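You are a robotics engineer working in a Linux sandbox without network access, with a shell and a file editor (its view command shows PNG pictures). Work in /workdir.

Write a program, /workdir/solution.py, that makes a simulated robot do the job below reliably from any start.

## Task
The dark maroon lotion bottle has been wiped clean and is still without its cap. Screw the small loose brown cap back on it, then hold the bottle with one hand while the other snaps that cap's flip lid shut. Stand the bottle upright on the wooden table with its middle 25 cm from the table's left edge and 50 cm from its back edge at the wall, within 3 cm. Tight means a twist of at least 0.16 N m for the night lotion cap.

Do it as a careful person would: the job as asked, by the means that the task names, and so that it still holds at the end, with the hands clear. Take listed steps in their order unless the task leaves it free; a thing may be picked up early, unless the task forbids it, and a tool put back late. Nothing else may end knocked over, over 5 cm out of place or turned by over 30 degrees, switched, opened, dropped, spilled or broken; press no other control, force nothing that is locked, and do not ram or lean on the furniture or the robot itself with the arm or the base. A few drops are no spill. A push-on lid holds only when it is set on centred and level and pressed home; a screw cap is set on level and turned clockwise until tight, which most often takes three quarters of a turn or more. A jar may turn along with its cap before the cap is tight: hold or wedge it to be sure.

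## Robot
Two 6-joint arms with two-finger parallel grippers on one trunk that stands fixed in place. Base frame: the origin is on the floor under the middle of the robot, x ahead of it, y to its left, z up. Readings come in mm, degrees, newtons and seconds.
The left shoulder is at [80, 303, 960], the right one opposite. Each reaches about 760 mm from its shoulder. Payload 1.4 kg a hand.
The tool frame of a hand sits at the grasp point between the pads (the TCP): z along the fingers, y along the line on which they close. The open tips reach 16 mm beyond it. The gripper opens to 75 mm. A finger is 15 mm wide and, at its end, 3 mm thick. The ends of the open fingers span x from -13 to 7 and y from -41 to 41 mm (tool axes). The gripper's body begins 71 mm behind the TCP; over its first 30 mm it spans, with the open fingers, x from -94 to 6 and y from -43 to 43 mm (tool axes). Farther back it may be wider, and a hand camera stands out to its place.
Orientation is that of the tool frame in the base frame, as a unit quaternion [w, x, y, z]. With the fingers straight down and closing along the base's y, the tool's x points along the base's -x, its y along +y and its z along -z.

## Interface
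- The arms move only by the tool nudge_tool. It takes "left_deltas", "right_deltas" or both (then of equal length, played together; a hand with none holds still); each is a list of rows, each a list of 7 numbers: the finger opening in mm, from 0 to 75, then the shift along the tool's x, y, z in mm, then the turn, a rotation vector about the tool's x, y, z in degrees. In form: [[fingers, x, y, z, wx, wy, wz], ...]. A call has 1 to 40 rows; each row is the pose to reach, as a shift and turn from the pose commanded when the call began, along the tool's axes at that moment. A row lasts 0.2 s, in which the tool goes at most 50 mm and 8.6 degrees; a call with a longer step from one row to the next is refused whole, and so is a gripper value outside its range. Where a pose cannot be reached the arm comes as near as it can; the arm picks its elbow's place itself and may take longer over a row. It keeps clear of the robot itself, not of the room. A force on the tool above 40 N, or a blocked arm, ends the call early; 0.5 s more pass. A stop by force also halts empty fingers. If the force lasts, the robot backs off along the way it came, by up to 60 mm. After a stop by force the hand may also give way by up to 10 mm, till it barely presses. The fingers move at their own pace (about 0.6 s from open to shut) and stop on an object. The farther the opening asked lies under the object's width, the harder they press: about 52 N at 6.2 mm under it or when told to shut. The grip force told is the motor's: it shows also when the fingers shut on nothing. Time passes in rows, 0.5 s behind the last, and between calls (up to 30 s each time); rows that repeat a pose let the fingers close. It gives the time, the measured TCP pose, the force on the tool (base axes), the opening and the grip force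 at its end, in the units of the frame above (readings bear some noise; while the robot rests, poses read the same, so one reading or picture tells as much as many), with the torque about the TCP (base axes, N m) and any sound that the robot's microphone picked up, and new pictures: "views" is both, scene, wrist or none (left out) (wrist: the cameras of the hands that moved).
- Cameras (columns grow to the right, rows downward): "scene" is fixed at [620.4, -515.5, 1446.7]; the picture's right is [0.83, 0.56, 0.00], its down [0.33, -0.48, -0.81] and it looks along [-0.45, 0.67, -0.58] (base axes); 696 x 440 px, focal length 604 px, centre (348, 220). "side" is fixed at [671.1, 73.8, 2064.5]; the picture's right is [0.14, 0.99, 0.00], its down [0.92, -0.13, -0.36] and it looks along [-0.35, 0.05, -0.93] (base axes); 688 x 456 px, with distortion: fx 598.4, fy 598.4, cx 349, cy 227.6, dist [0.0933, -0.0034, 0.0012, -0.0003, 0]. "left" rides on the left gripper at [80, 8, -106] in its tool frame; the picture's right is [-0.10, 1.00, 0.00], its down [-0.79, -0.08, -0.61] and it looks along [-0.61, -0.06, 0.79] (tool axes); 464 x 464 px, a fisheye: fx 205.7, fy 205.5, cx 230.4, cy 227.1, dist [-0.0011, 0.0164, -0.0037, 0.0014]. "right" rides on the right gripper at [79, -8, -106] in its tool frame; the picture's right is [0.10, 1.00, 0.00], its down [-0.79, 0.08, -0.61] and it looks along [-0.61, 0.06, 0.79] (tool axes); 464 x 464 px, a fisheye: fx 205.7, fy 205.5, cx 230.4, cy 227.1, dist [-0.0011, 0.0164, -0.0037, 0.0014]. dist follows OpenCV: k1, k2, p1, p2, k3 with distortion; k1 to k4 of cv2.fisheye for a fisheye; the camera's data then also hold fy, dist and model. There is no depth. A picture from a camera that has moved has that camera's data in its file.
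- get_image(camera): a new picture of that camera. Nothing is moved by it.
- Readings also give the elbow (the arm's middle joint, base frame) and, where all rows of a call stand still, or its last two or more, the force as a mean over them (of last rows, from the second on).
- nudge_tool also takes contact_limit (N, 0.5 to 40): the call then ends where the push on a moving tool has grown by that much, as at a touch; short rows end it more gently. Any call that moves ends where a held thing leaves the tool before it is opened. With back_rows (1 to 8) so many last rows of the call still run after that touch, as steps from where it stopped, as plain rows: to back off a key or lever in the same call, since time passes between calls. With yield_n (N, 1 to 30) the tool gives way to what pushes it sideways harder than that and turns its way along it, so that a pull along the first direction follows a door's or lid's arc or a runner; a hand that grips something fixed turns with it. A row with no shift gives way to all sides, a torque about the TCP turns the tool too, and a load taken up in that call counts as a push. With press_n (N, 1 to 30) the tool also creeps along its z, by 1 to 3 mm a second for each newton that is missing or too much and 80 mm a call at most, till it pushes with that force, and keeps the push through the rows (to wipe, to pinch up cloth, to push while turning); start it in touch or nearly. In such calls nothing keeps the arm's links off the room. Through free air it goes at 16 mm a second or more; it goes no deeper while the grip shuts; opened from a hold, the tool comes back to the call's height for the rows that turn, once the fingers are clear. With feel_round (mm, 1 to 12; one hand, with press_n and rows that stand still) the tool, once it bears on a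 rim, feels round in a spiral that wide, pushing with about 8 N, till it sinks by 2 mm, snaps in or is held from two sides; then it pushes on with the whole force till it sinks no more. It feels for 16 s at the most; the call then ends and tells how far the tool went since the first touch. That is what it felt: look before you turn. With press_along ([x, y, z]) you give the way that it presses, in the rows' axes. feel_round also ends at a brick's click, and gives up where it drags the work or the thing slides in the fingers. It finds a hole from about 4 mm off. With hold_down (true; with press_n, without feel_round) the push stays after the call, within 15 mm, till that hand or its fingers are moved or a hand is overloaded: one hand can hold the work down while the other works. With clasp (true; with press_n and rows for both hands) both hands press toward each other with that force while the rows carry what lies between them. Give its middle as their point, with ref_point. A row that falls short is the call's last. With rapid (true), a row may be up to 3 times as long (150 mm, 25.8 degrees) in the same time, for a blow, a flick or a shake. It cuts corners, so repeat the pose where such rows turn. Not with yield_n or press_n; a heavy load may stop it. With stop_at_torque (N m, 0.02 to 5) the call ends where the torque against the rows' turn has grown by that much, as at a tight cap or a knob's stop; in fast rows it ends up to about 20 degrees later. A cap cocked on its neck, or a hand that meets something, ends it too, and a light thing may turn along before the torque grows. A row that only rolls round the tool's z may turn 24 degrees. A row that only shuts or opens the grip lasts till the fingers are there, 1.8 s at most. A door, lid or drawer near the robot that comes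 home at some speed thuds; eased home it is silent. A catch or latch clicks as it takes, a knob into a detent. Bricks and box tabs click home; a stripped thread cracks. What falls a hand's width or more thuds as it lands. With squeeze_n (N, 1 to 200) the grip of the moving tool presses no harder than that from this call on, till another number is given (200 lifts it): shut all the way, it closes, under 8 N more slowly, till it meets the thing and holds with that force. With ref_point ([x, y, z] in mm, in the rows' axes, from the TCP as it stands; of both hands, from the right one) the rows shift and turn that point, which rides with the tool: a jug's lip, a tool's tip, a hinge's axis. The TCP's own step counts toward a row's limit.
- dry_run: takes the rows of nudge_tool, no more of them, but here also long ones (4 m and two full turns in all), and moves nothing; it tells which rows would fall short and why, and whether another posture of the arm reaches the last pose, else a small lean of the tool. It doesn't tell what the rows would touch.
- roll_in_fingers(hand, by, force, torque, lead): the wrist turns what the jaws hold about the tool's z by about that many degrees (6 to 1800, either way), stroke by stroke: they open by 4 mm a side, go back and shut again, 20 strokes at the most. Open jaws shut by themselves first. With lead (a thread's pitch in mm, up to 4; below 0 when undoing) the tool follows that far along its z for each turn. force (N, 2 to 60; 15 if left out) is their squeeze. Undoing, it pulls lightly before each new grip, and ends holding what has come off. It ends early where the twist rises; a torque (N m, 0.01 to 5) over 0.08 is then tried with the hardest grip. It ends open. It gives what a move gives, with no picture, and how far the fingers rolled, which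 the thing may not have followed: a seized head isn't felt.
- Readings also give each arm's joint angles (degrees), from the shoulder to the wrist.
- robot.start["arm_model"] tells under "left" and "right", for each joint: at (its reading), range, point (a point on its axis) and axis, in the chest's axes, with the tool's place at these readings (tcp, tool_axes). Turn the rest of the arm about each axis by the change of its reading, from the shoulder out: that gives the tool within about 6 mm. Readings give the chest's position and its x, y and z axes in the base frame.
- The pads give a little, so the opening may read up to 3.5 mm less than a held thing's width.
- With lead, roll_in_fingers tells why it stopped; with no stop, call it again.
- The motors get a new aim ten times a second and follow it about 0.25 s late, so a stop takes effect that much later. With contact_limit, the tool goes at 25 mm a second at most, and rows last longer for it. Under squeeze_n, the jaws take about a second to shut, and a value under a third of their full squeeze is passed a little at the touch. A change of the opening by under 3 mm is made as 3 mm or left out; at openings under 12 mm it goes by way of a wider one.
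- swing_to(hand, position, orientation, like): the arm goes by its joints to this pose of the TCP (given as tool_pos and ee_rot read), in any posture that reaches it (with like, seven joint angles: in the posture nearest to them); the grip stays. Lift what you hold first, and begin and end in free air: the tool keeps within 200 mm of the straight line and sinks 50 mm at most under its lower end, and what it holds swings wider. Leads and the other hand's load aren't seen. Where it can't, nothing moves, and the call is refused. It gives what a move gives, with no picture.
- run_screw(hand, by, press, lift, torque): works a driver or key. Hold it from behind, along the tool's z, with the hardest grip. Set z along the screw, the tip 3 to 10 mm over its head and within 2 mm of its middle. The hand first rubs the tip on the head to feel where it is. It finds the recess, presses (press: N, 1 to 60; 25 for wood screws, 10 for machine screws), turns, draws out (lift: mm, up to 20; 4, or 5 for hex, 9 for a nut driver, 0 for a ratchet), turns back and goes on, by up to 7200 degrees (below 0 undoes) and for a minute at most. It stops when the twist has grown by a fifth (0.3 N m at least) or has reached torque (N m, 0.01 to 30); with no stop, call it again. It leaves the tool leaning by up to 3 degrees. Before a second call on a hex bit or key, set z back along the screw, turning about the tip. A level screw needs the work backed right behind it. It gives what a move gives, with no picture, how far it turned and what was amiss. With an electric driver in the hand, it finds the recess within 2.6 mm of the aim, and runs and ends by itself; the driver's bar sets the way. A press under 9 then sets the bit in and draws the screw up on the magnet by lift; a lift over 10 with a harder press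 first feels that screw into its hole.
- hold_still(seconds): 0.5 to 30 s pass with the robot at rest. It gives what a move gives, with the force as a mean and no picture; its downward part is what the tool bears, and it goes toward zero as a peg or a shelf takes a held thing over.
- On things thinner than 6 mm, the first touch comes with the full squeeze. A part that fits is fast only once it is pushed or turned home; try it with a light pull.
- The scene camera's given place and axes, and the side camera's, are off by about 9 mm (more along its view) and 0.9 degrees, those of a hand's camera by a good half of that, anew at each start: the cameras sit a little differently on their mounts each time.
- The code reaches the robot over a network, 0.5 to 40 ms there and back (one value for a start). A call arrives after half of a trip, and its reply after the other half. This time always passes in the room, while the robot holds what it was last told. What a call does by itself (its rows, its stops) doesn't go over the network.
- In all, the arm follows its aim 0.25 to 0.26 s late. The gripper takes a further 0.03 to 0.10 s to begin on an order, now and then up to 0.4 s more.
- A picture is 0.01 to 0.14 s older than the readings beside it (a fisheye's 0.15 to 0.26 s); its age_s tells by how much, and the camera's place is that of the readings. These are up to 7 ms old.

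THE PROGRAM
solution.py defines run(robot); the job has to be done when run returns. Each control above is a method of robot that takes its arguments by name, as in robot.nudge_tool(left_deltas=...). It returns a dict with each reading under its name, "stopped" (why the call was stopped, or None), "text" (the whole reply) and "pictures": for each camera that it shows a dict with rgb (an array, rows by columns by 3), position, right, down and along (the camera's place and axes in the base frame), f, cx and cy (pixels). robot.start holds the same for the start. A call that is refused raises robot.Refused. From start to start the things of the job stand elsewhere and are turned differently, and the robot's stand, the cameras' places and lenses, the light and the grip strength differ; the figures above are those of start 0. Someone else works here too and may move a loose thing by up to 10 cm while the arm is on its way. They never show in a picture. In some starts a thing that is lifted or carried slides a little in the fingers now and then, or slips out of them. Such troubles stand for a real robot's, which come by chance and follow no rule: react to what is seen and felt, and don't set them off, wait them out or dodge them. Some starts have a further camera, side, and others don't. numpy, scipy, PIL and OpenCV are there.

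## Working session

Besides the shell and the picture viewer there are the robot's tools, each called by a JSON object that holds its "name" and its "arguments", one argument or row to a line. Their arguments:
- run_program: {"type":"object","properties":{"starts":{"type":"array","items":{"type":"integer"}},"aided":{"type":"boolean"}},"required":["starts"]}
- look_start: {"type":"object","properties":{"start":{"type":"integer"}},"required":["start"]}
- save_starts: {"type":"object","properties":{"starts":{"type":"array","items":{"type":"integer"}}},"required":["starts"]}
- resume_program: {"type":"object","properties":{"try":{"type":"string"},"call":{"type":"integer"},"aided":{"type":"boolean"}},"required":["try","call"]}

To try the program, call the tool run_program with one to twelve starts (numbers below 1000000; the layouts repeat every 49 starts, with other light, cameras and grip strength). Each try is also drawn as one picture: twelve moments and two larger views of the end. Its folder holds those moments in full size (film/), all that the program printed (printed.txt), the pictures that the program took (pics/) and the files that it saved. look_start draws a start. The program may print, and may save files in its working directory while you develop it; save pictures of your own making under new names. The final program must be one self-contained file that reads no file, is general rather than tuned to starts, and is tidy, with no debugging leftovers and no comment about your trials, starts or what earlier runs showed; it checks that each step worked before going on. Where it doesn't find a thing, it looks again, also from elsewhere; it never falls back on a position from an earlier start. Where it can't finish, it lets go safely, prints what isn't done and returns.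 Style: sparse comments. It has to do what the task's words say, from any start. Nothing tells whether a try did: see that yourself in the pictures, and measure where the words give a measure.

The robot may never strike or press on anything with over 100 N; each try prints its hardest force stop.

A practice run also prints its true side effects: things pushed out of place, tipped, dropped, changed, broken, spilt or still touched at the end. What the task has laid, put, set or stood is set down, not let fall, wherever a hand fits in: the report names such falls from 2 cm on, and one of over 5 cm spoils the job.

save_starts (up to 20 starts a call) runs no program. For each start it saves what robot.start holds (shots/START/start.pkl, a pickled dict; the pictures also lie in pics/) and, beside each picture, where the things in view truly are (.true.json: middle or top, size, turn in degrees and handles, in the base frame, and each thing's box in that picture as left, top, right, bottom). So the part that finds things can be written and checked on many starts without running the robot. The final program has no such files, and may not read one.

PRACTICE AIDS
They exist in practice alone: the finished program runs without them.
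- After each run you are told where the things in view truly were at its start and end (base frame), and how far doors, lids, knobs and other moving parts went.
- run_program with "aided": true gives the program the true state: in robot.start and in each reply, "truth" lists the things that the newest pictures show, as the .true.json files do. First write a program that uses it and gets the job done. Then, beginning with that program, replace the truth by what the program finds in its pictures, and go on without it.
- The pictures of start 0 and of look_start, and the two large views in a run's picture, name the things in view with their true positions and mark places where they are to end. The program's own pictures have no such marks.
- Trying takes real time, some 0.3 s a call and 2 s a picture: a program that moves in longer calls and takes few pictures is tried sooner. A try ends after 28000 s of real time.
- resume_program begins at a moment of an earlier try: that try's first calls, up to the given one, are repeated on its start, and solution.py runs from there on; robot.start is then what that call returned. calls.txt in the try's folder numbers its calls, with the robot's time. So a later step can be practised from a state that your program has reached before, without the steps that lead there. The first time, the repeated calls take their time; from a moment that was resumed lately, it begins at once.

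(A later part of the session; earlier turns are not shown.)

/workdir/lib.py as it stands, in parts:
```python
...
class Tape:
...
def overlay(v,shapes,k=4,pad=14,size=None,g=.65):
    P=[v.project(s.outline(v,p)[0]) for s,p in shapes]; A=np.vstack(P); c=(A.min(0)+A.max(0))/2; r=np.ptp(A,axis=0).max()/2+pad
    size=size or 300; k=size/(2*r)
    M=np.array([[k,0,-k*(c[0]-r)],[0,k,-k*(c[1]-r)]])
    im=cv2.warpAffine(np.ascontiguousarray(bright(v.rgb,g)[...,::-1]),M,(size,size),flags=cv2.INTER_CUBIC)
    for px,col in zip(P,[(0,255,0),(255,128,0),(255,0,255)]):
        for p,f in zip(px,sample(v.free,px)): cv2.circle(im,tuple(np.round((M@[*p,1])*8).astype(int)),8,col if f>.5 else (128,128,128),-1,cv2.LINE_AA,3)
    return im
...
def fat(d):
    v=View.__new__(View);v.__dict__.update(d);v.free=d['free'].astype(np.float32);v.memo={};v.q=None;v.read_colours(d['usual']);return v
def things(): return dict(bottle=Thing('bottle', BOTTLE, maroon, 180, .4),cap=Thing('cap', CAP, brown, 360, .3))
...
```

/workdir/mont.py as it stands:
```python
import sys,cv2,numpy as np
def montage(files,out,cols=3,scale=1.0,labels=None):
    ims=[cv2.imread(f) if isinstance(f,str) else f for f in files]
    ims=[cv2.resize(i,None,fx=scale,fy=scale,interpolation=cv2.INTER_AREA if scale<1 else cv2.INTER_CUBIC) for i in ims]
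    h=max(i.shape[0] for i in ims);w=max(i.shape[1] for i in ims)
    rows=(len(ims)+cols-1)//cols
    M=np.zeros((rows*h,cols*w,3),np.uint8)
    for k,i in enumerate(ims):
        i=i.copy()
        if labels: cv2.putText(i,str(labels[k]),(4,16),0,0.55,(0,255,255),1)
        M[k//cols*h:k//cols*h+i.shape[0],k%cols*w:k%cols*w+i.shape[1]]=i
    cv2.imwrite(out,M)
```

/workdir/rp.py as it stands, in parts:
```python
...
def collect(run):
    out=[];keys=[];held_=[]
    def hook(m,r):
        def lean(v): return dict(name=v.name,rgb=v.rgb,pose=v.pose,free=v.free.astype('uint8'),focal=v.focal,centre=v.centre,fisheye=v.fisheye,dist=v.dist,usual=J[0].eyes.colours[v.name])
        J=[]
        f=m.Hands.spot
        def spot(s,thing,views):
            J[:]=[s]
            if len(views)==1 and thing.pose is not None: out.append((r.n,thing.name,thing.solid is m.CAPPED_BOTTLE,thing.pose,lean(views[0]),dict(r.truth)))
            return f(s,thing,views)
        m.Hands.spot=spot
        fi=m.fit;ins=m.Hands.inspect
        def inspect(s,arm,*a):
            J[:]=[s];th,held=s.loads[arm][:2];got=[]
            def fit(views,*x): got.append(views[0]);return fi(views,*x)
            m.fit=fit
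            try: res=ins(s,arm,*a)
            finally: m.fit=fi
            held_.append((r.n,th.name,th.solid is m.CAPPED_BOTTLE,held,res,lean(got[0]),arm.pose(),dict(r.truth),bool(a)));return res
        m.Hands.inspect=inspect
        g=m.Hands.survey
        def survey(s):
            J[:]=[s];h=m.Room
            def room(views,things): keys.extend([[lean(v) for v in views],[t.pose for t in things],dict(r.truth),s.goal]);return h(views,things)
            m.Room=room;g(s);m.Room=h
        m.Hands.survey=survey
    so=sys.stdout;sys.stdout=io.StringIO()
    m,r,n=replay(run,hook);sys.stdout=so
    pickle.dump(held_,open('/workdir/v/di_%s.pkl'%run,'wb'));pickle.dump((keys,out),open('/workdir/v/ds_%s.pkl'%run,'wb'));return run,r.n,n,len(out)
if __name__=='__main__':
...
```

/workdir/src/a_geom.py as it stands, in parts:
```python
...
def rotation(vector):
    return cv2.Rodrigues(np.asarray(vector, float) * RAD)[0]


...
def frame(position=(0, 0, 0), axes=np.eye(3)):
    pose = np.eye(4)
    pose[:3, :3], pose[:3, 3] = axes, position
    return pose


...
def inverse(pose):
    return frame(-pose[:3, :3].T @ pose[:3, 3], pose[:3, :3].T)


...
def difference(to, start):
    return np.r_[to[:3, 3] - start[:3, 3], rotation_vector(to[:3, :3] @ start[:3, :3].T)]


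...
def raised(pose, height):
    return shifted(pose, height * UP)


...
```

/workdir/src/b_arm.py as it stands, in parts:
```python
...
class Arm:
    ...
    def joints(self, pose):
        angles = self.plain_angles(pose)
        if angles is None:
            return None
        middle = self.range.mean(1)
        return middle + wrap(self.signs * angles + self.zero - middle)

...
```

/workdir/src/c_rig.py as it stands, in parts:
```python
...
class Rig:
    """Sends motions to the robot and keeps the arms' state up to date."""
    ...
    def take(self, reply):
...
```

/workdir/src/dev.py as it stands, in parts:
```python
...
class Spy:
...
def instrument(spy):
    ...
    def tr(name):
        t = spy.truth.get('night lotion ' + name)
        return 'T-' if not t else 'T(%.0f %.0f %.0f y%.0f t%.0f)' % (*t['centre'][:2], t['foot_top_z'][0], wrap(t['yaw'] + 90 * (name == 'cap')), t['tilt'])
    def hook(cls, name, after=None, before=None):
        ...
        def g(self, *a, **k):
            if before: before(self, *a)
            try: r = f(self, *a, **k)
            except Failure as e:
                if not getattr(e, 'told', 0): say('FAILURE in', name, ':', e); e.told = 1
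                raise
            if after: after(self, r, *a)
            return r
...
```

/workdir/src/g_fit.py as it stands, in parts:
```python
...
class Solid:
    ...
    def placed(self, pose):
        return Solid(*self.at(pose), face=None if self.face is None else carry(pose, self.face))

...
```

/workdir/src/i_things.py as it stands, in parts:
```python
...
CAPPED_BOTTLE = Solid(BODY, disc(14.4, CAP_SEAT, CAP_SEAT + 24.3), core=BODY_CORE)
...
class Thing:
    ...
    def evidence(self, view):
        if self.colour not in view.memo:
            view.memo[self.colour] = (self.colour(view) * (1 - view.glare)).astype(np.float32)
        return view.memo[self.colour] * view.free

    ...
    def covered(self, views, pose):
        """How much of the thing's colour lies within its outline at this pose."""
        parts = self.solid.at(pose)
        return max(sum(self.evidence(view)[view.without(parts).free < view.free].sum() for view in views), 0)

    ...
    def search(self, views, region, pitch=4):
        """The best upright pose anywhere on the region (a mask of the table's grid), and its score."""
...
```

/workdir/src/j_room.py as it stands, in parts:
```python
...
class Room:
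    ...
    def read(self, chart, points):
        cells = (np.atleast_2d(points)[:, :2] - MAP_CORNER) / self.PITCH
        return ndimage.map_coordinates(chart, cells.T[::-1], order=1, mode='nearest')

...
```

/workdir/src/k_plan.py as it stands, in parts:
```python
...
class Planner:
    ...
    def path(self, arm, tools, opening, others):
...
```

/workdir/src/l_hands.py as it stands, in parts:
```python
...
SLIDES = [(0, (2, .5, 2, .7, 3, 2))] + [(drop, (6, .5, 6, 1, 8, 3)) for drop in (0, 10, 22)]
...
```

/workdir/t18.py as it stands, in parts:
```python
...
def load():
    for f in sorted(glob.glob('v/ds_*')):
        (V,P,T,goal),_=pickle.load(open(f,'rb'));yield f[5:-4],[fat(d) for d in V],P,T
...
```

{"name": "run_program", "arguments": {
  "starts": [107,106,132,108,109,110,112,113],
  "aided": true
}}

```text
start 107: the program ran to its end; ended at 349 s after 283 calls; force stops 0; side effects: none; picture: runs/024_start107/film.png
truly, at the start (base frame, mm): night lotion bottle middle [377.0, -98.0, 815.0], turned -148.0 degrees; night lotion flip lid middle [360.0, 0.0, 783.0], turned to 100.0 degrees (shut 0.0, open 150.0); wooden table top [597.0, -280.0, 750.0], turned -90.0 degrees; night lotion cap middle [339.0, 0.0, 759.0], turned -90.0 degrees
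truly, at the end (base frame, mm): night lotion bottle middle [598.0, 104.0, 815.0], turned 152.0 degrees; night lotion flip lid middle [598.0, 103.0, 893.0], turned to -0.0 degrees (shut 0.0, open 150.0); wooden table top [597.0, -280.0, 750.0], turned -90.0 degrees; crumpled wet wipe middle [644.0, -326.0, 762.0], its own corners [[578.0, -287.0, 778.0], [610.0, -363.0, 753.0], [680.0, -380.0, 770.0], [669.0, -283.0, 753.0]], 54% lying open; night lotion cap middle [598.0, 104.0, 880.0], turned -49.0 degrees
truly, parts that move: night lotion flip lid turns from 0 (shut) to 150 (open) degrees: 100 at the start, -0 to 100.4 on the way, -0 at the end; elbow rub flip lid turns from 0 (shut) to 150 (open) degrees: -0 at the start, -0 to -0 on the way, -0 at the end; hand lotion flip lid turns from 0 (shut) to 150 (open) degrees: -0 at the start, -0 to -0 on the way, -0 at the end; foot talc flip lid turns from 0 (shut) to 150 (open) degrees: -0 at the start, -0 to -0 on the way, -0 at the end
Done.

start 106: the program ran to its end; ended at 338 s after 270 calls; force stops 0; side effects: none; picture: runs/024_start106/film.png
truly, at the start (base frame, mm): night lotion bottle middle [262.0, -98.0, 815.0], turned 55.0 degrees; night lotion flip lid middle [289.0, 50.0, 783.0], turned to 100.0 degrees (shut 0.0, open 150.0); wooden table top [498.0, -230.0, 750.0], turned -90.0 degrees; night lotion cap middle [268.0, 50.0, 759.0], turned -90.0 degrees; crumpled wet wipe middle [544.0, -276.0, 762.0], its own corners [[478.0, -237.0, 778.0], [510.0, -313.0, 753.0], [580.0, -330.0, 770.0], [569.0, -233.0, 753.0]], 54% lying open; elbow rub flip lid middle [719.0, 71.0, 893.0], turned to -0.0 degrees (shut 0.0, open 150.0); elbow rub cap middle [719.0, 71.0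, 880.0], turned -94.0 degrees
truly, at the end (base frame, mm): night lotion bottle middle [489.0, 151.0, 815.0], turned 157.0 degrees; night lotion flip lid middle [489.0, 151.0, 893.0], turned to -0.0 degrees (shut 0.0, open 150.0); wooden table top [498.0, -230.0, 750.0], turned -90.0 degrees; night lotion cap middle [489.0, 151.0, 880.0], turned -41.0 degrees; crumpled wet wipe middle [544.0, -276.0, 762.0], its own corners [[478.0, -237.0, 778.0], [510.0, -313.0, 753.0], [580.0, -330.0, 770.0], [569.0, -233.0, 753.0]], 54% lying open; fresh wet wipe middle [590.0, -391.0, 760.0], its own corners [[514.0, -372.0, 760.0], [515.0, -410.0, 760.0], [665.0, -410.0, 760.0], [664.0, -372.0, 760.0]], 65% lying open; pack of wet wipes middle [590.0, -392.0, 759.0]; plastic basket middle [623.0, -343.0, 788.0], turned -90.0 degrees; dish cloth middle [493.0, -692.0, 751.0], its own corners [[398.0, -593.0, 751.0], [393.0, -781.0, 751.0], [581.0, -788.0, 751.0], [587.0, -600.0, 751.0]], 100% lying open
truly, parts that move: night lotion flip lid turns from 0 (shut) to 150 (open) degrees: 100 at the start, -0 to 100.4 on the way, -0 at the end; elbow rub flip lid turns from 0 (shut) to 150 (open) degrees: -0 at the start, -0 to -0 on the way, -0 at the end; hand lotion flip lid turns from 0 (shut) to 150 (open) degrees: -0 at the start, -0 to -0 on the way, -0 at the end; foot talc flip lid turns from 0 (shut) to 150 (open) degrees: -0 at the start, -0 to -0 on the way, -0 at the end
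Done.

start 132: the program ran to its end; ended at 1309 s after 1161 calls; force stops 0; side effects: none; picture: runs/024_start132/film.png
truly, at the start (base frame, mm): night lotion bottle middle [401.0, 84.0, 815.0], turned -150.0 degrees; night lotion flip lid middle [224.0, 224.0, 783.0], turned to 100.0 degrees (shut 0.0, open 150.0); wooden table top [585.0, 189.0, 750.0], turned -45.0 degrees; night lotion cap middle [209.0, 209.0, 759.0], turned -45.0 degrees; elbow rub flip lid middle [513.0, 543.0, 893.0], turned to -0.0 degrees (shut 0.0, open 150.0); elbow rub cap middle [513.0, 543.0, 880.0], turned -49.0 degrees; hand lotion flip lid middle [580.0, 497.0, 880.0], turned to -0.0 degrees (shut 0.0, open 150.0); hand lotion cap middle [581.0, 497.0, 868.0], turned -45.0 degrees; elbow rub bottle middle [513.0, 543.0, 815.0], turned -49.0 degrees; hand lotion bottle middle [581.0, 497.0, 809.0], turned -45.0 degrees; foot talc flip lid middle [639.0, 450.0, 862.0], turned to -0.0 degrees (shut 0.0, open 150.0); foot talc cap middle [639.0, 450.0, 849.0], turned -48.0 degrees
truly, at the end (base frame, mm): night lotion bottle middle [300.0, 458.0, 815.0], turned -143.0 degrees; night lotion flip lid middle [301.0, 457.0, 893.0], turned to -0.0 degrees (shut 0.0, open 150.0); wooden table top [585.0, 189.0, 750.0], turned -45.0 degrees; night lotion cap middle [300.0, 458.0, 880.0], turned 21.0 degrees; elbow rub flip lid middle [513.0, 543.0, 893.0], turned to -0.0 degrees (shut 0.0, open 150.0); elbow rub cap middle [513.0, 543.0, 880.0], turned -49.0 degrees; elbow rub bottle middle [513.0, 543.0, 815.0], turned -49.0 degrees; hand lotion flip lid middle [580.0, 497.0, 880.0], turned to -0.0 degrees (shut 0.0, open 150.0); hand lotion cap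 middle [581.0, 497.0, 868.0], turned -45.0 degrees; hand lotion bottle middle [581.0, 497.0, 809.0], turned -45.0 degrees; foot talc flip lid middle [639.0, 450.0, 862.0], turned to -0.0 degrees (shut 0.0, open 150.0); foot talc cap middle [639.0, 450.0, 849.0], turned -48.0 degrees; foot talc bottle middle [639.0, 450.0, 800.0], turned -48.0 degrees
truly, parts that move: night lotion flip lid turns from 0 (shut) to 150 (open) degrees: 100 at the start, -0 to 100.4 on the way, -0 at the end; elbow rub flip lid turns from 0 (shut) to 150 (open) degrees: -0 at the start, -0 to -0 on the way, -0 at the end; hand lotion flip lid turns from 0 (shut) to 150 (open) degrees: -0 at the start, -0 to -0 on the way, -0 at the end; foot talc flip lid turns from 0 (shut) to 150 (open) degrees: -0 at the start, -0 to -0 on the way, -0 at the end
Trouble: the cap does not go on the neck
Trouble: the bottle cannot be brought to its place
Trouble: the bottle cannot be brought to its place
Trouble: the bottle cannot be brought to its place
Trouble: the bottle cannot be brought to its place
Trouble: the bottle cannot be brought to its place
Trouble: the bottle cannot be brought to its place
Not done: standing the bottle in its place

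start 108: the program ran to its end; ended at 330 s after 271 calls; force stops 0; side effects: none; picture: runs/024_start108/film.png
truly, at the start (base frame, mm): night lotion bottle middle [504.0, 47.0, 815.0], turned -56.0 degrees; night lotion flip lid middle [421.0, 143.0, 783.0], turned to 100.0 degrees (shut 0.0, open 150.0); wooden table top [597.0, -330.0, 750.0], turned -90.0 degrees; night lotion cap middle [400.0, 143.0, 759.0], turned -90.0 degrees
truly, at the end (base frame, mm): night lotion bottle middle [596.0, 51.0, 815.0], turned -26.0 degrees; night lotion flip lid middle [596.0, 50.0, 893.0], turned to -0.0 degrees (shut 0.0, open 150.0); wooden table top [597.0, -330.0, 750.0], turned -90.0 degrees; crumpled wet wipe middle [644.0, -376.0, 762.0], its own corners [[578.0, -337.0, 778.0], [610.0, -413.0, 753.0], [680.0, -430.0, 770.0], [669.0, -333.0, 753.0]], 54% lying open
truly, parts that move: night lotion flip lid turns from 0 (shut) to 150 (open) degrees: 100 at the start, -0 to 100.4 on the way, -0 at the end; elbow rub flip lid turns from 0 (shut) to 150 (open) degrees: -0 at the start, -0 to -0 on the way, -0 at the end; hand lotion flip lid turns from 0 (shut) to 150 (open) degrees: -0 at the start, -0 to -0 on the way, -0 at the end; foot talc flip lid turns from 0 (shut) to 150 (open) degrees: -0 at the start, -0 to -0 on the way, -0 at the end
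Done.

start 109: the program ran to its end; ended at 354 s after 282 calls; force stops 0; side effects: none; picture: runs/024_start109/film.png
truly, at the start (base frame, mm): night lotion bottle middle [566.0, -104.0, 815.0], turned 64.0 degrees; night lotion flip lid middle [474.0, 50.0, 783.0], turned to 100.0 degrees (shut 0.0, open 150.0); wooden table top [547.0, -230.0, 750.0], turned -90.0 degrees; night lotion cap middle [453.0, 50.0, 759.0], turned -90.0 degrees; crumpled wet wipe middle [594.0, -276.0, 762.0], its own corners [[528.0, -237.0, 778.0], [560.0, -313.0, 753.0], [630.0, -330.0, 770.0], [619.0, -233.0, 753.0]], 54% lying open
truly, at the end (base frame, mm): night lotion bottle middle [556.0, 153.0, 815.0], turned -27.0 degrees; night lotion flip lid middle [555.0, 153.0, 893.0], turned to -0.0 degrees (shut 0.0, open 150.0); wooden table top [547.0, -230.0, 750.0], turned -90.0 degrees; night lotion cap middle [556.0, 153.0, 880.0], turned -41.0 degrees; crumpled wet wipe middle [594.0, -276.0, 762.0], its own corners [[528.0, -237.0, 778.0], [560.0, -313.0, 753.0], [630.0, -330.0, 770.0], [619.0, -233.0, 753.0]], 54% lying open; fresh wet wipe middle [639.0, -391.0, 760.0], its own corners [[564.0, -373.0, 760.0], [564.0, -410.0, 760.0], [714.0, -410.0, 760.0], [714.0, -372.0, 760.0]], 65% lying open; pack of wet wipes middle [640.0, -392.0, 759.0]; plastic basket middle [673.0, -344.0, 788.0], turned -90.0 degrees
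truly, parts that move: night lotion flip lid turns from 0 (shut) to 150 (open) degrees: 100 at the start, -0 to 100.4 on the way, -0 at the end; elbow rub flip lid turns from 0 (shut) to 150 (open) degrees: -0 at the start, -0 to -0 on the way, -0 at the end; hand lotion flip lid turns from 0 (shut) to 150 (open) degrees: -0 at the start, -0 to -0 on the way, -0 at the end; foot talc flip lid turns from 0 (shut) to 150 (open) degrees: -0 at the start, -0 to -0 on the way, -0 at the end
Done.

start 110: the program ran to its end; ended at 351 s after 282 calls; force stops 0; side effects: none; picture: runs/024_start110/film.png
truly, at the start (base frame, mm): night lotion bottle middle [397.0, -144.0, 815.0], turned -168.0 degrees; night lotion flip lid middle [321.0, -30.0, 783.0], turned to 100.0 degrees (shut 0.0, open 150.0); wooden table top [497.0, -230.0, 750.0], turned -90.0 degrees; night lotion cap middle [300.0, -30.0, 759.0], turned -90.0 degrees; crumpled wet wipe middle [544.0, -276.0, 762.0], its own corners [[478.0, -237.0, 778.0], [510.0, -313.0, 753.0], [580.0, -330.0, 770.0], [569.0, -233.0, 753.0]], 54% lying open
truly, at the end (base frame, mm): night lotion bottle middle [490.0, 153.0, 815.0], turned 154.0 degrees; night lotion flip lid middle [490.0, 153.0, 893.0], turned to -0.0 degrees (shut 0.0, open 150.0); wooden table top [497.0, -230.0, 750.0], turned -90.0 degrees; night lotion cap middle [490.0, 153.0, 880.0], turned -38.0 degrees; crumpled wet wipe middle [544.0, -276.0, 762.0], its own corners [[478.0, -237.0, 778.0], [510.0, -313.0, 753.0], [580.0, -330.0, 770.0], [569.0, -233.0, 753.0]], 54% lying open; fresh wet wipe middle [589.0, -391.0, 760.0], its own corners [[514.0, -373.0, 760.0], [514.0, -410.0, 760.0], [664.0, -410.0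, 760.0], [664.0, -372.0, 760.0]], 65% lying open; pack of wet wipes middle [590.0, -392.0, 759.0]; plastic basket middle [623.0, -344.0, 788.0], turned -90.0 degrees; dish cloth middle [493.0, -692.0, 751.0], its own corners [[398.0, -593.0, 751.0], [393.0, -781.0, 751.0], [581.0, -788.0, 751.0], [587.0, -600.0, 751.0]], 100% lying open
truly, parts that move: night lotion flip lid turns from 0 (shut) to 150 (open) degrees: 100 at the start, -0 to 100.4 on the way, -0 at the end; elbow rub flip lid turns from 0 (shut) to 150 (open) degrees: -0 at the start, -0 to -0 on the way, -0 at the end; hand lotion flip lid turns from 0 (shut) to 150 (open) degrees: -0 at the start, -0 to -0 on the way, -0 at the end; foot talc flip lid turns from 0 (shut) to 150 (open) degrees: -0 at the start, -0 to -0 on the way, -0 at the end
Done.

start 112: the program ran to its end; ended at 365 s after 301 calls; force stops 0; side effects: none; picture: runs/024_start112/film.png
truly, at the start (base frame, mm): night lotion bottle middle [430.0, -201.0, 815.0], turned -160.0 degrees; night lotion flip lid middle [343.0, 0.0, 783.0], turned to 100.0 degrees (shut 0.0, open 150.0); wooden table top [597.0, -280.0, 750.0], turned -90.0 degrees; night lotion cap middle [322.0, 0.0, 759.0], turned -90.0 degrees
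truly, at the end (base frame, mm): night lotion bottle middle [600.0, 103.0, 815.0], turned 154.0 degrees; night lotion flip lid middle [600.0, 103.0, 893.0], turned to -0.0 degrees (shut 0.0, open 150.0); wooden table top [597.0, -280.0, 750.0], turned -90.0 degrees; crumpled wet wipe middle [644.0, -326.0, 762.0], its own corners [[578.0, -287.0, 778.0], [610.0, -363.0, 753.0], [680.0, -380.0, 770.0], [669.0, -283.0, 753.0]], 54% lying open; night lotion cap middle [600.0, 103.0, 880.0], turned -56.0 degrees
truly, parts that move: night lotion flip lid turns from 0 (shut) to 150 (open) degrees: 100 at the start, -0 to 100.4 on the way, -0 at the end; elbow rub flip lid turns from 0 (shut) to 150 (open) degrees: -0 at the start, -0 to -0 on the way, -0 at the end; hand lotion flip lid turns from 0 (shut) to 150 (open) degrees: -0 at the start, -0 to -0 on the way, -0 at the end; foot talc flip lid turns from 0 (shut) to 150 (open) degrees: -0 at the start, -0 to -0 on the way, -0 at the end
Trouble: the right hand cannot reach its aim
Done.

start 113: the program ran to its end; ended at 318 s after 257 calls; force stops 0; side effects: none; picture: runs/024_start113/film.png
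truly, at the start (base frame, mm): night lotion bottle middle [446.0, -194.0, 815.0], turned 125.0 degrees; night lotion flip lid middle [383.0, 50.0, 783.0], turned to 100.0 degrees (shut 0.0, open 150.0); wooden table top [597.0, -230.0, 750.0], turned -90.0 degrees; night lotion cap middle [362.0, 50.0, 759.0], turned -90.0 degrees
truly, at the end (base frame, mm): night lotion bottle middle [599.0, 152.0, 815.0], turned 156.0 degrees; night lotion flip lid middle [599.0, 152.0, 893.0], turned to -0.0 degrees (shut 0.0, open 150.0); wooden table top [597.0, -230.0, 750.0], turned -90.0 degrees; night lotion cap middle [599.0, 152.0, 880.0], turned -47.0 degrees; crumpled wet wipe middle [644.0, -276.0, 762.0], its own corners [[578.0, -237.0, 778.0], [610.0, -313.0, 753.0], [680.0, -330.0, 770.0], [669.0, -233.0, 753.0]], 54% lying open
truly, parts that move: night lotion flip lid turns from 0 (shut) to 150 (open) degrees: 100 at the start, -0 to 100.4 on the way, -0 at the end; elbow rub flip lid turns from 0 (shut) to 150 (open) degrees: -0 at the start, -0 to -0 on the way, -0 at the end; hand lotion flip lid turns from 0 (shut) to 150 (open) degrees: -0 at the start, -0 to -0 on the way, -0 at the end; foot talc flip lid turns from 0 (shut) to 150 (open) degrees: -0 at the start, -0 to -0 on the way, -0 at the end
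Done.
```

```bash
cd /workdir; cat > sm.py <<'E'
"""short summary of dev runs"""
import sys,glob,re,pickle,numpy as np
for p in sorted(q for a in sys.argv[1:] for q in glob.glob('/workdir/runs/%s*'%a)):
    L=open(p+'/log.txt').read().split('\n');out=[]
    for l in L:
        if 'stroke' in l and ' turn ' in l:
            w=l.split();tw=[int(x) for x in w[10:]];out.append('S%s/%s h%.1f g%s m%d'%(w[3].replace('None','-'),w[5],float(w[7]),w[9][:4],np.median(tw) if tw else -1))
        elif 'FAILURE' in l or 'CRASH' in l: out.append('\n      '+l[:150]+'\n     ')
        elif 'seated' in l: out.append('seated%.1f'%float(l.split()[3]))
        elif 'click' in l: out.append('click')
        elif 'thud' in l or 'crack' in l: out.append(l[:60])
        elif 'inspect' in l:
            v=np.array(re.search(r'inspect \[(.*?)\]',l).group(1).split(),float)
            if np.abs(v).max()>4: out.append('slide%s@%s'%(v.round().astype(int).tolist(),l.split()[0][1:]))
        elif ' goal ' in l:
            v=np.array(re.findall(r'-?\d+\.\d*',l.split('goal')[1]),float);out.append('goal%s'%((v[:2]-v[3:5]).round().astype(int).tolist() if len(v)>3 else '?'))
    print(p.split('/')[-1].replace('start',''),' '.join(out)[:1500])
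E
python3 sm.py 024
```

```text
024_106 goal[-14, 3] S-/52 h-7.2 g29.4 m5 seated-7.6 S-/182 h-7.6 g29.4 m7 S-/364 h-10.4 g28.8 m9 S4/368 h-11.2 g28.8 m40 click
024_107 goal[-5, 9] slide[0, 0, 4, -1, 0, 1]@85 S-/52 h-6.0 g29.6 m7 seated-6.5 S-/182 h-5.8 g29.6 m8 S-/368 h-9.1 g28.9 m9 S8/376 h-8.7 g28.9 m36 click
024_108 goal[-11, -4] S-/52 h-5.8 g29.6 m6 seated-6.5 S-/182 h-6.9 g29.6 m7 S-/362 h-10.5 g29.2 m9 S8/370 h-8.1 g28.9 m42 click
024_109 goal[6, 3] S-/52 h-5.5 g29.7 m7 seated-6.2 S-/182 h-6.2 g29.7 m9 S182/364 h-8.5 g28.8 m10 S4/368 h-7.5 g28.6 m48 click
024_110 goal[-3, -6] slide[-1, 0, 8, 1, -1, 1]@79 S-/52 h-7.0 g29.6 m11 seated-7.1 S-/182 h-7.0 g29.6 m9 S-/360 h-8.0 g28.9 m9 S8/368 h-8.2 g28.8 m33 click
024_112 goal[-2, 6] 
      [86 117] FAILURE in let_go : the right hand cannot reach its aim
      S-/52 h-6.3 g29.7 m6 seated-6.5 S-/182 h-6.3 g29.7 m8 S-/360 h-10.2 g29.3 m9 S22/382 h-10.9 g29.3 m31 S4/386 h-11.7 g29.5 m42 click
024_113 goal[0, 8] S-/52 h-6.1 g29.6 m7 seated-6.6 S-/182 h-6.4 g29.6 m8 S-/366 h-8.7 g28.9 m8 S8/374 h-8.9 g28.9 m36 click
024_132 goal[-10, 6] S-/52 h-5.9 g29.5 m8 slide[5, 0, -4, 0, -8, -2]@163 slide[-5, 0, 2, -1, 0, 2]@167 S-/52 h-2.1 g29.5 m4 slide[11, 0, -6, 0, -8, -1]@200 slide[-6, 0, 1, 0, -6, 0]@204 S-/52 h7.3 g29.5 m3 
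      [243 278] FAILURE in seat_cap : the cap does not go on the neck
      S-/58 h-5.0 g29.4 m8 seated-5.3 S-/188 h-5.8 g29.4 m8 S-/366 h-10.9 g29.2 m8 S18/384 h-11.8 g29.1 m33 click slide[2, 0, 6, 0, 0, 0]@421 slide[-4, 0, 6, 0, -4, 1]@484 
      [525 608] FAILURE in carry_to_goal : the bottle cannot be brought to its place
      
      [651 743] FAILURE in carry_to_goal : the bottle cannot be brought to its place
      slide[-1, 0, 5, 1, -4, 0]@763 
      [771 875] FAILURE in carry_to_goal : the bottle cannot be brought to its place
      
      [900 1017] FAILURE in carry_to_goal : the bottle cannot be brought to its place
      
      [1029 1160] FAILURE in carry_to_goal : the bottle cannot be brought to its place
      
      [1161 1309] FAILURE in carry_to_goal : the bottle cannot be brought to its place
     
```

```bash
cd /workdir && awk -F'[][ ]' '$2>=120 && $2<=245' runs/024_start132/log.txt | cut -c1-190; echo; awk -F'[][ ]' '$2>=400 && $2<=530' runs/024_start132/log.txt | grep -v "spot=" | cut -c1-190;  awk -F'[][ ]' '$2>=70 && $2<=95' runs/024_start112/log.txt | cut -c1-190
```

```text
[121 163]    spot= cap 1.29 (470.6 259.4 750.0 y62 t0.0) T(481 261 750 y61 t0)
[125 166]    inspect [ 0.8  0.  -2.1  0.1  0.3  0.6] g 29.50 (469.6 259.1 752.1 y62 t0.3) T(481 262 750 y61 t1)
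[125 166]    grip 29.50 vs plan [-0.5  0.  -1.4  0.3  0.5 -0.1]
[128 170] centre_cap
[130 172]    inspect [ 0.1 -0.2 -0.3  0.2 -1.2  0.5] g 29.50 (443.7 176.3 904.3 y55 t1.2) T(457 180 902 y55 t1)
[133 175]    neck 1.06 (390.7 91.6 750.8 y-22 t0.0) T(404 92 750 y154 t0) cap (391.6 89.9 903.2 y55 t0.6) T(405 93 901 y55 t1)
[135 176]    inspect [-0.9  0.1  0.2 -0.  -3.3  0.3] g 29.50 (391.2 89.4 903.1 y55 t3.6) T(405 93 901 y55 t1)
[138 179]    neck 1.11 (391.2 90.5 750.8 y-22 t0.0) T(404 93 750 y154 t0) cap (389.7 91.7 884.0 y55 t0.4) T(403 94 881 y55 t3)
[142 182]    neck 1.16 (391.0 90.3 750.7 y-23 t0.0) T(404 93 750 y154 t0) cap (393.4 90.0 884.3 y55 t0.3) T(406 93 882 y55 t3)
[146 186]    neck 1.16 (391.3 90.4 750.6 y-22 t0.0) T(404 93 750 y154 t0) cap (389.7 91.8 885.1 y55 t0.1) T(402 94 883 y55 t3)
[150 189]    neck 1.11 (390.5 90.1 750.6 y-23 t0.0) T(404 93 750 y154 t0) cap (390.9 90.0 883.6 y55 t0.4) T(404 92 881 y55 t3)
[161 200] stroke None turn 52 h -5.94 g 29.50 7 13 10 6 11 7 10 8 9 2
[163 202]    inspect [ 5.3  0.3 -4.1  0.5 -7.8 -2.3] g 29.50 (381.0 89.4 879.5 y5 t7.8) T(403 93 874 y3 t1)
[165 206] centre_cap
[167 207]    inspect [-4.6 -0.2  1.6 -0.6 -0.3  1.5] g 29.50 (390.1 90.7 893.7 y54 t2.1) T(405 93 888 y53 t3)
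[170 209]    neck 0.82 (390.8 91.7 750.6 y-22 t0.0) T(406 96 764 y155 t3) cap (389.2 87.9 893.7 y55 t1.2) T(404 93 888 y55 t3)
[172 210]    inspect [-1.1 -0.2  0.6 -0.2 -0.1  0.5] g 29.50 (389.4 88.9 893.6 y55 t1.4) T(404 93 888 y55 t3)
[175 212]    neck 1.26 (395.9 95.3 750.7 y-21 t0.0) T(404 95 754 y154 t3) cap (391.0 88.3 884.5 y55 t1.1) T(405 92 880 y55 t3)
[179 216]    neck 1.24 (393.9 93.5 750.6 y-21 t0.0) T(404 95 750 y154 t3) cap (395.1 96.6 885.8 y55 t0.7) T(409 100 882 y55 t5)
[183 219]    neck 1.25 (393.4 92.7 750.5 y-20 t0.0) T(403 95 749 y154 t3) cap (394.4 95.1 884.8 y55 t0.4) T(408 99 881 y55 t4)
[187 222]    neck 1.27 (393.5 93.0 750.5 y-19 t0.0) T(403 95 749 y154 t3) cap (393.4 93.0 884.7 y55 t0.1) T(407 97 881 y55 t4)
[198 234] stroke None turn 52 h -2.10 g 29.50 8 3 4 7 4 6 5 3 0 10
[200 235]    inspect [10.8 -0.2 -5.6  0.2 -7.9 -0.7] g 29.50 (378.2 91.3 885.5 y3 t8.7) T(406 92 875 y2 t3)
[202 239] centre_cap
[204 240]    inspect [-5.5  0.2  0.6 -0.4 -6.   0.5] g 29.50 (395.9 96.2 904.0 y55 t6.0) T(414 105 893 y54 t11)
[207 242]    neck 1.46 (395.7 94.5 750.6 y-20 t0.0) T(404 95 751 y154 t2) cap (391.9 93.0 903.9 y55 t0.5) T(410 103 893 y54 t17)
[209 244]    inspect [-0.9  0.2  0.3  0.   0.5 -0.2] g 29.50 (392.6 93.7 903.6 y55 t0.3) T(410 103 893 y54 t17)
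[212 246]    neck 1.42 (393.9 92.4 750.8 y-19 t0.0) T(404 95 749 y154 t3) cap (394.8 92.7 889.9 y55 t0.2) T(412 102 880 y54 t16)
[216 249]    neck 1.42 (393.5 91.8 751.0 y-18 t0.0) T(404 94 749 y154 t3) cap (395.0 92.6 889.6 y55 t0.3) T(413 102 880 y54 t16)
[220 253]    neck 1.40 (393.3 91.6 751.1 y-18 t0.0) T(404 94 750 y154 t3) cap (396.2 91.9 889.2 y55 t0.6) T(414 101 880 y54 t16)
[224 257]    neck 1.43 (393.2 91.4 751.2 y-17 t0.0) T(404 94 750 y154 t2) cap (396.4 91.8 889.0 y55 t0.9) T(414 101 880 y54 t16)
[228 261]    neck 1.42 (392.8 91.0 751.4 y-17 t0.0) T(404 94 750 y154 t2) cap (396.0 91.1 889.0 y55 t1.4) T(413 101 880 y55 t15)
[239 274]    | the right forearm leant on something, up to 6 N
[239 274] stroke None turn 52 h 7.33 g 29.50 4 1 2 1 5 2 7 0 8 37
[241 274]    inspect [-1.1  0.4 -0.   0.1 -1.5 -0.3] g 29.50 (401.0 86.4 888.9 y7 t1.6) T(422 89 880 y6 t16)
[243 278] FAILURE in seat_cap : the cap does not go on the neck
[243 278] recover
[243 278] put_cap_back
[245 283] withdraw

[402 469] take left bottle az0 p75 w34
[415 483]    inspect [-3.   0.1  1.   0.3  0.5 -0.7] g 34.60 (394.1 88.5 750.1 y-28 t0.6) T(404 92 750 y154 t0)
[415 483]    grip 34.60 vs plan [-4.3  0.   1.9  0.   0.4  3.7]
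[415 483] bring left (308.3 465.5 750.0 y-25 t0.0)
[421 492]    inspect [ 1.8  0.5  5.5 -0.  -0.1 -0.5] g 34.40 (288.2 461.4 762.5 y-22 t0.5) T(300 461 764 y160 t0)
[423 495] let_go
[429 503] take left bottle az0 p75 w34
[445 520]    inspect [-0.4  0.4  0.8 -0.  -0.4  0.1] g 34.50 (280.4 453.1 749.1 y-20 t0.4) T(292 451 750 y162 t0)
[445 520]    grip 34.50 vs plan [-14.1  -0.7   2.3   0.   -0.5   4.4]
[445 520] bring left (308.3 465.5 750.0 y-21 t0.0)
[451 525]    inspect [-0.3  0.   0.6  0.  -0.1 -0.4] g 34.50 (293.8 463.4 768.4 y-19 t0.3) T(304 464 770 y164 t1)
[453 528] let_go
[459 536] take left bottle az0 p75 w34
[478 556]    inspect [-0.2  0.2  1.4  0.2 -0.2  0.8] g 34.50 (276.3 445.8 748.6 y-16 t0.3) T(288 445 750 y164 t0)
[478 556]    grip 34.50 vs plan [-13.2   0.1   1.8  -0.2  -0.4   1.3]
[478 556] bring left (308.3 465.5 750.0 y-15 t0.0)
[484 561]    inspect [-3.6 -0.3  5.8  0.5 -4.4  0.6] g 34.40 (290.1 461.1 761.9 y-13 t4.6) T(306 460 756 y168 t1)
[486 564] let_go
[492 572] take left bottle az0 p75 w34
[511 592]    inspect [ 0.  -0.1  1.5 -0.  -0.5  1.4] g 34.80 (290.1 454.9 748.4 y-11 t0.5) T(302 453 750 y170 t0)
[511 592]    grip 34.80 vs plan [-12.4  -0.1   0.5  -0.1  -0.1   1.3]
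[511 592] bring left (308.3 465.5 750.0 y-9 t0.0)
[517 597]    inspect [-0.9 -0.   2.1 -0.1 -0.4  0.6] g 34.50 (294.2 459.5 766.5 y-8 t0.7) T(305 459 767 y173 t1)
[519 601] let_go
[525 608] FAILURE in carry_to_goal : the bottle cannot be brought to its place
[525 608] recover
[525 608] withdraw
[525 608] withdraw
[525 608] carry_to_goal
[525 608] take left bottle az0 p75 w34
[72 101]    spot= bottle 1.63 (426.9 -199.8 750.0 y-159 t0.0) T(430 -201 750 y-160 t0)
[76 105]    inspect [-0.7  0.  -0.5  0.6 -0.9  0.6] g 34.50 (427.7 -199.5 750.5 y-159 t1.1) T(430 -202 750 y-160 t1)
[76 105]    grip 34.50 vs plan [-0.8  0.   0.7  0.8 -0.7 -3.4]
[76 105] bring right (395.0 100.0 750.0 y160 t0.0)
[82 113]    inspect [-1.1  0.   0.  -0.2 -1.2  0.2] g 34.50 (394.5 100.2 767.0 y160 t1.0) T(398 98 766 y159 t1)
[84 115] let_go
[86 117] FAILURE in let_go : the right hand cannot reach its aim
[86 117] recover
[86 117] withdraw
[86 117] withdraw
[88 123] screw_cap
[88 123] ready_cap
[88 123] hold_bottle
[88 123] take right bottle az-180 p21u w34
[91 131]    spot= bottle 1.50 (392.6 99.9 750.0 y159 t0.0) T(395 99 750 y160 t0)
[94 134]    spot= bottle 1.31 (392.1 100.1 750.0 y160 t0.0) T(395 99 750 y160 t0)
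```

```bash
cd /workdir && export OMP_NUM_THREADS=1 OPENBLAS_NUM_THREADS=1; sed -i "s/f=m.Hands.spot/nm='track' if hasattr(m.Hands,'track') else 'spot';f=getattr(m.Hands,nm)/; s/m.Hands.spot=spot/setattr(m.Hands,nm,spot)/" rp.py; python3 rp.py 024 | tr '\n' ' '; cat > t21.py <<'E'
from lib import *
ims=[]
run=sys.argv[1];N=[int(a) for a in sys.argv[2:]]
for n,name,capped,held,res,d,tool,T,first in pickle.load(open('v/di_%s.pkl'%run,'rb')):
    if n in N:
        th=things()[name];v=fat(d)
        if capped: th.solid=CAPPED_BOTTLE
        F=[]
        for drop,s in SLIDES:
            ly=inverse(raised(held,drop));p,q,k=fit([v],th.solid.placed(ly),np.eye(4),np.array(s,float));F.append((p@ly,q,th.covered([v],p@ly),k))
        t=T['night lotion '+name]
        print(n,name,'true z',t['foot_top_z'][0],'tilt',t['tilt'],*['| %s q%.2f c%.0f n%d'%(difference(inverse(p),held).round(),q,c,k) for p,q,c,k in F])
        a=overlay(v,[(th.solid,F[0][0]),(th.solid,inverse(res))],g=.5)
        v.rgb=np.repeat((255*np.clip(th.evidence(v)*.5+.5,0,1)).astype('uint8')[...,None],3,2)
        ims.append(np.vstack([a,overlay(v,[(th.solid,F[0][0]),(th.solid,inverse(res))],g=1)]))
cv2.imwrite('v/a.png',np.hstack(ims))
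E
python3 t21.py 024_start132 125 130 135 163 200; python3 - <<'E'
import sys;sys.path.insert(0,'/workdir')
from lib import *
t=Tape('024_start132');g=Rig(t);A=g.left;cmd=A.command
for i,(n,kw,r) in enumerate(t.C[1:446],1):
    if 'left_tool_pos' in r: g.take(r)
    if n=='nudge_tool' and 'left_deltas' in kw:
        row=kw['left_deltas'][-1];cmd=cmd@frame(row[1:4],rotation(row[4:]))
        if i>428: print(i,'cmd',cmd[:3,3],'read-cmd',difference(A.read,cmd),'q',A.q,'dq',A.q-A.joints(cmd),A.force,[l for l in r['text'].split('\n') if l.strip() and not l.startswith(('left_','right_','chest','t:'))])
E
```

```text
('024_start106', 270, 271, 20) ('024_start107', 283, 284, 24) ('024_start108', 271, 272, 19) ('024_start109', 282, 283, 21) ('024_start110', 282, 283, 22) ('024_start112', 301, 302, 23) ('024_start113', 257, 258, 19) ('024_start132', 1161, 1162, 160) 125 cap true z 750.0 tilt 1 | [ 1.  0. -2.  0.  1.  0.] q0.56 c2219 n117 | [ 1. -0. -2.  0.  1.  1.] q0.56 c2207 n115 | [ 1.  0. -2.  0.  1.  1.] q0.56 c2218 n116 | [ 3.  0. 22.  1. 15. -1.] q0.28 c1200 n145
130 cap true z 902.0 tilt 1 | [ 0. -0. -0.  0. -1.  1.] q0.61 c1845 n118 | [-0. -0. -0.  0. -2.  1.] q0.61 c1846 n118 | [-0. -0. -0.  0. -3.  1.] q0.57 c1848 n120 | [ 7. -0. 26.  0. 29. -3.] q0.31 c975 n127
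135 cap true z 901.0 tilt 1 | [-1.  0.  0. -0. -3.  0.] q0.55 c2063 n116 | [-1.  0.  0. -0. -4.  0.] q0.54 c2066 n116 | [-1.  0.  0. -0. -4.  0.] q0.54 c2070 n117 | [-3.  0. 24.  1. -4. -3.] q0.22 c1208 n125
163 cap true z 874.0 tilt 1 | [ 1. -0. -1. -0. -2. -1.] q0.53 c1048 n57 | [ 5.  0. -4.  0. -8. -2.] q0.59 c1073 n58 | [ 5.  0. -4.  1. -8. -2.] q0.58 c1072 n58 | [-3. -0. 24. -0. -9. -1.] q0.30 c424 n80
200 cap true z 875.0 tilt 3 | [ 1. -0. -1. -0. -0.  0.] q0.43 c323 n33 | [11. -0. -6.  0. -8. -1.] q0.58 c344 n36 | [ 9. -0. 14.  0.  0. -2.] q0.35 c305 n56 | [ 4.  0. 19.  1.  2. -5.] q0.36 c300 n56
429 cmd [290.9 405.6 963.9] read-cmd [-12.7  -5.1   4.5   0.4  -1.3   2.1] q [-21.   -0.1 107.   70.6  90.7 -17.8] dq [-0.3 -4.1  3.1 -0.3 -0.   1.8] [-3.4 -0.3 -2.7] ["left joints allow a turn about the tool's z of: [100.0, -140.0]"]
430 cmd [291.7 465.  917.7] read-cmd [-13.3  -3.3   9.5   1.1  -0.8   2.3] q [-36.   -3.4 119.   53.5  78.9 -53.4] dq [-0.8 -4.5  2.3  0.6  0.7  1.4] [ 1.2 -0.1  1.9] ["left joints allow a turn about the tool's z of: [60.0, -180.0]"]
433 cmd [291.  461.1 867.1] read-cmd [-10.7  -0.7   8.6   0.9  -1.1   2.1] q [-35.8   0.5 127.6  40.8  78.7 -51.8] dq [-1.1 -4.1  2.3  0.2  0.3  1. ] [ 0.5 -0.4  1.4] ["left joints allow a turn about the tool's z of: [60.0, -180.0]"]
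436 cmd [290.8 460.8 833.4] read-cmd [-10.8  -1.9   8.1   0.5  -1.1   2.2] q [-35.6   4.3 132.5  32.1  78.8 -51.4] dq [-1.1 -4.2  2.6  0.1  0.   1.2] [-1.5  0.5  2.3] ["left joints allow a turn about the tool's z of: [60.0, -180.0]"]
439 cmd [301.  468.9 835.9] read-cmd [-10.4  -1.4   9.9   0.6  -1.4   2.4] q [-35.5   5.8 129.7  32.5  79.2 -51.2] dq [-1.1 -4.4  2.6  0.  -0.1  1.3] [0.1 0.9 1.8] ["left joints allow a turn about the tool's z of: [60.0, -180.0]"]
442 cmd [288.3 466.6 840.2] read-cmd [-10.5  -3.8   5.4   0.2  -0.4   1.6] q [-36.4   3.5 132.2  32.6  79.1 -50.6] dq [-0.7 -3.3  2.3  0.4  0.   0.9] [ 1.2 -0.1 -0.3] ["left joints allow a turn about the tool's z of: [60.0, -180.0]"]
443 cmd [288.3 466.6 840.2] read-cmd [-10.4  -2.2   5.4   0.3  -0.7   1.8] q [-36.6   3.5 132.3  32.3  79.1 -50.6] dq [-1.  -3.4  2.4  0.1  0.   0.9] [1.4 0.7 0.1] ["left joints allow a turn about the tool's z of: [60.0, -180.0]"]
```

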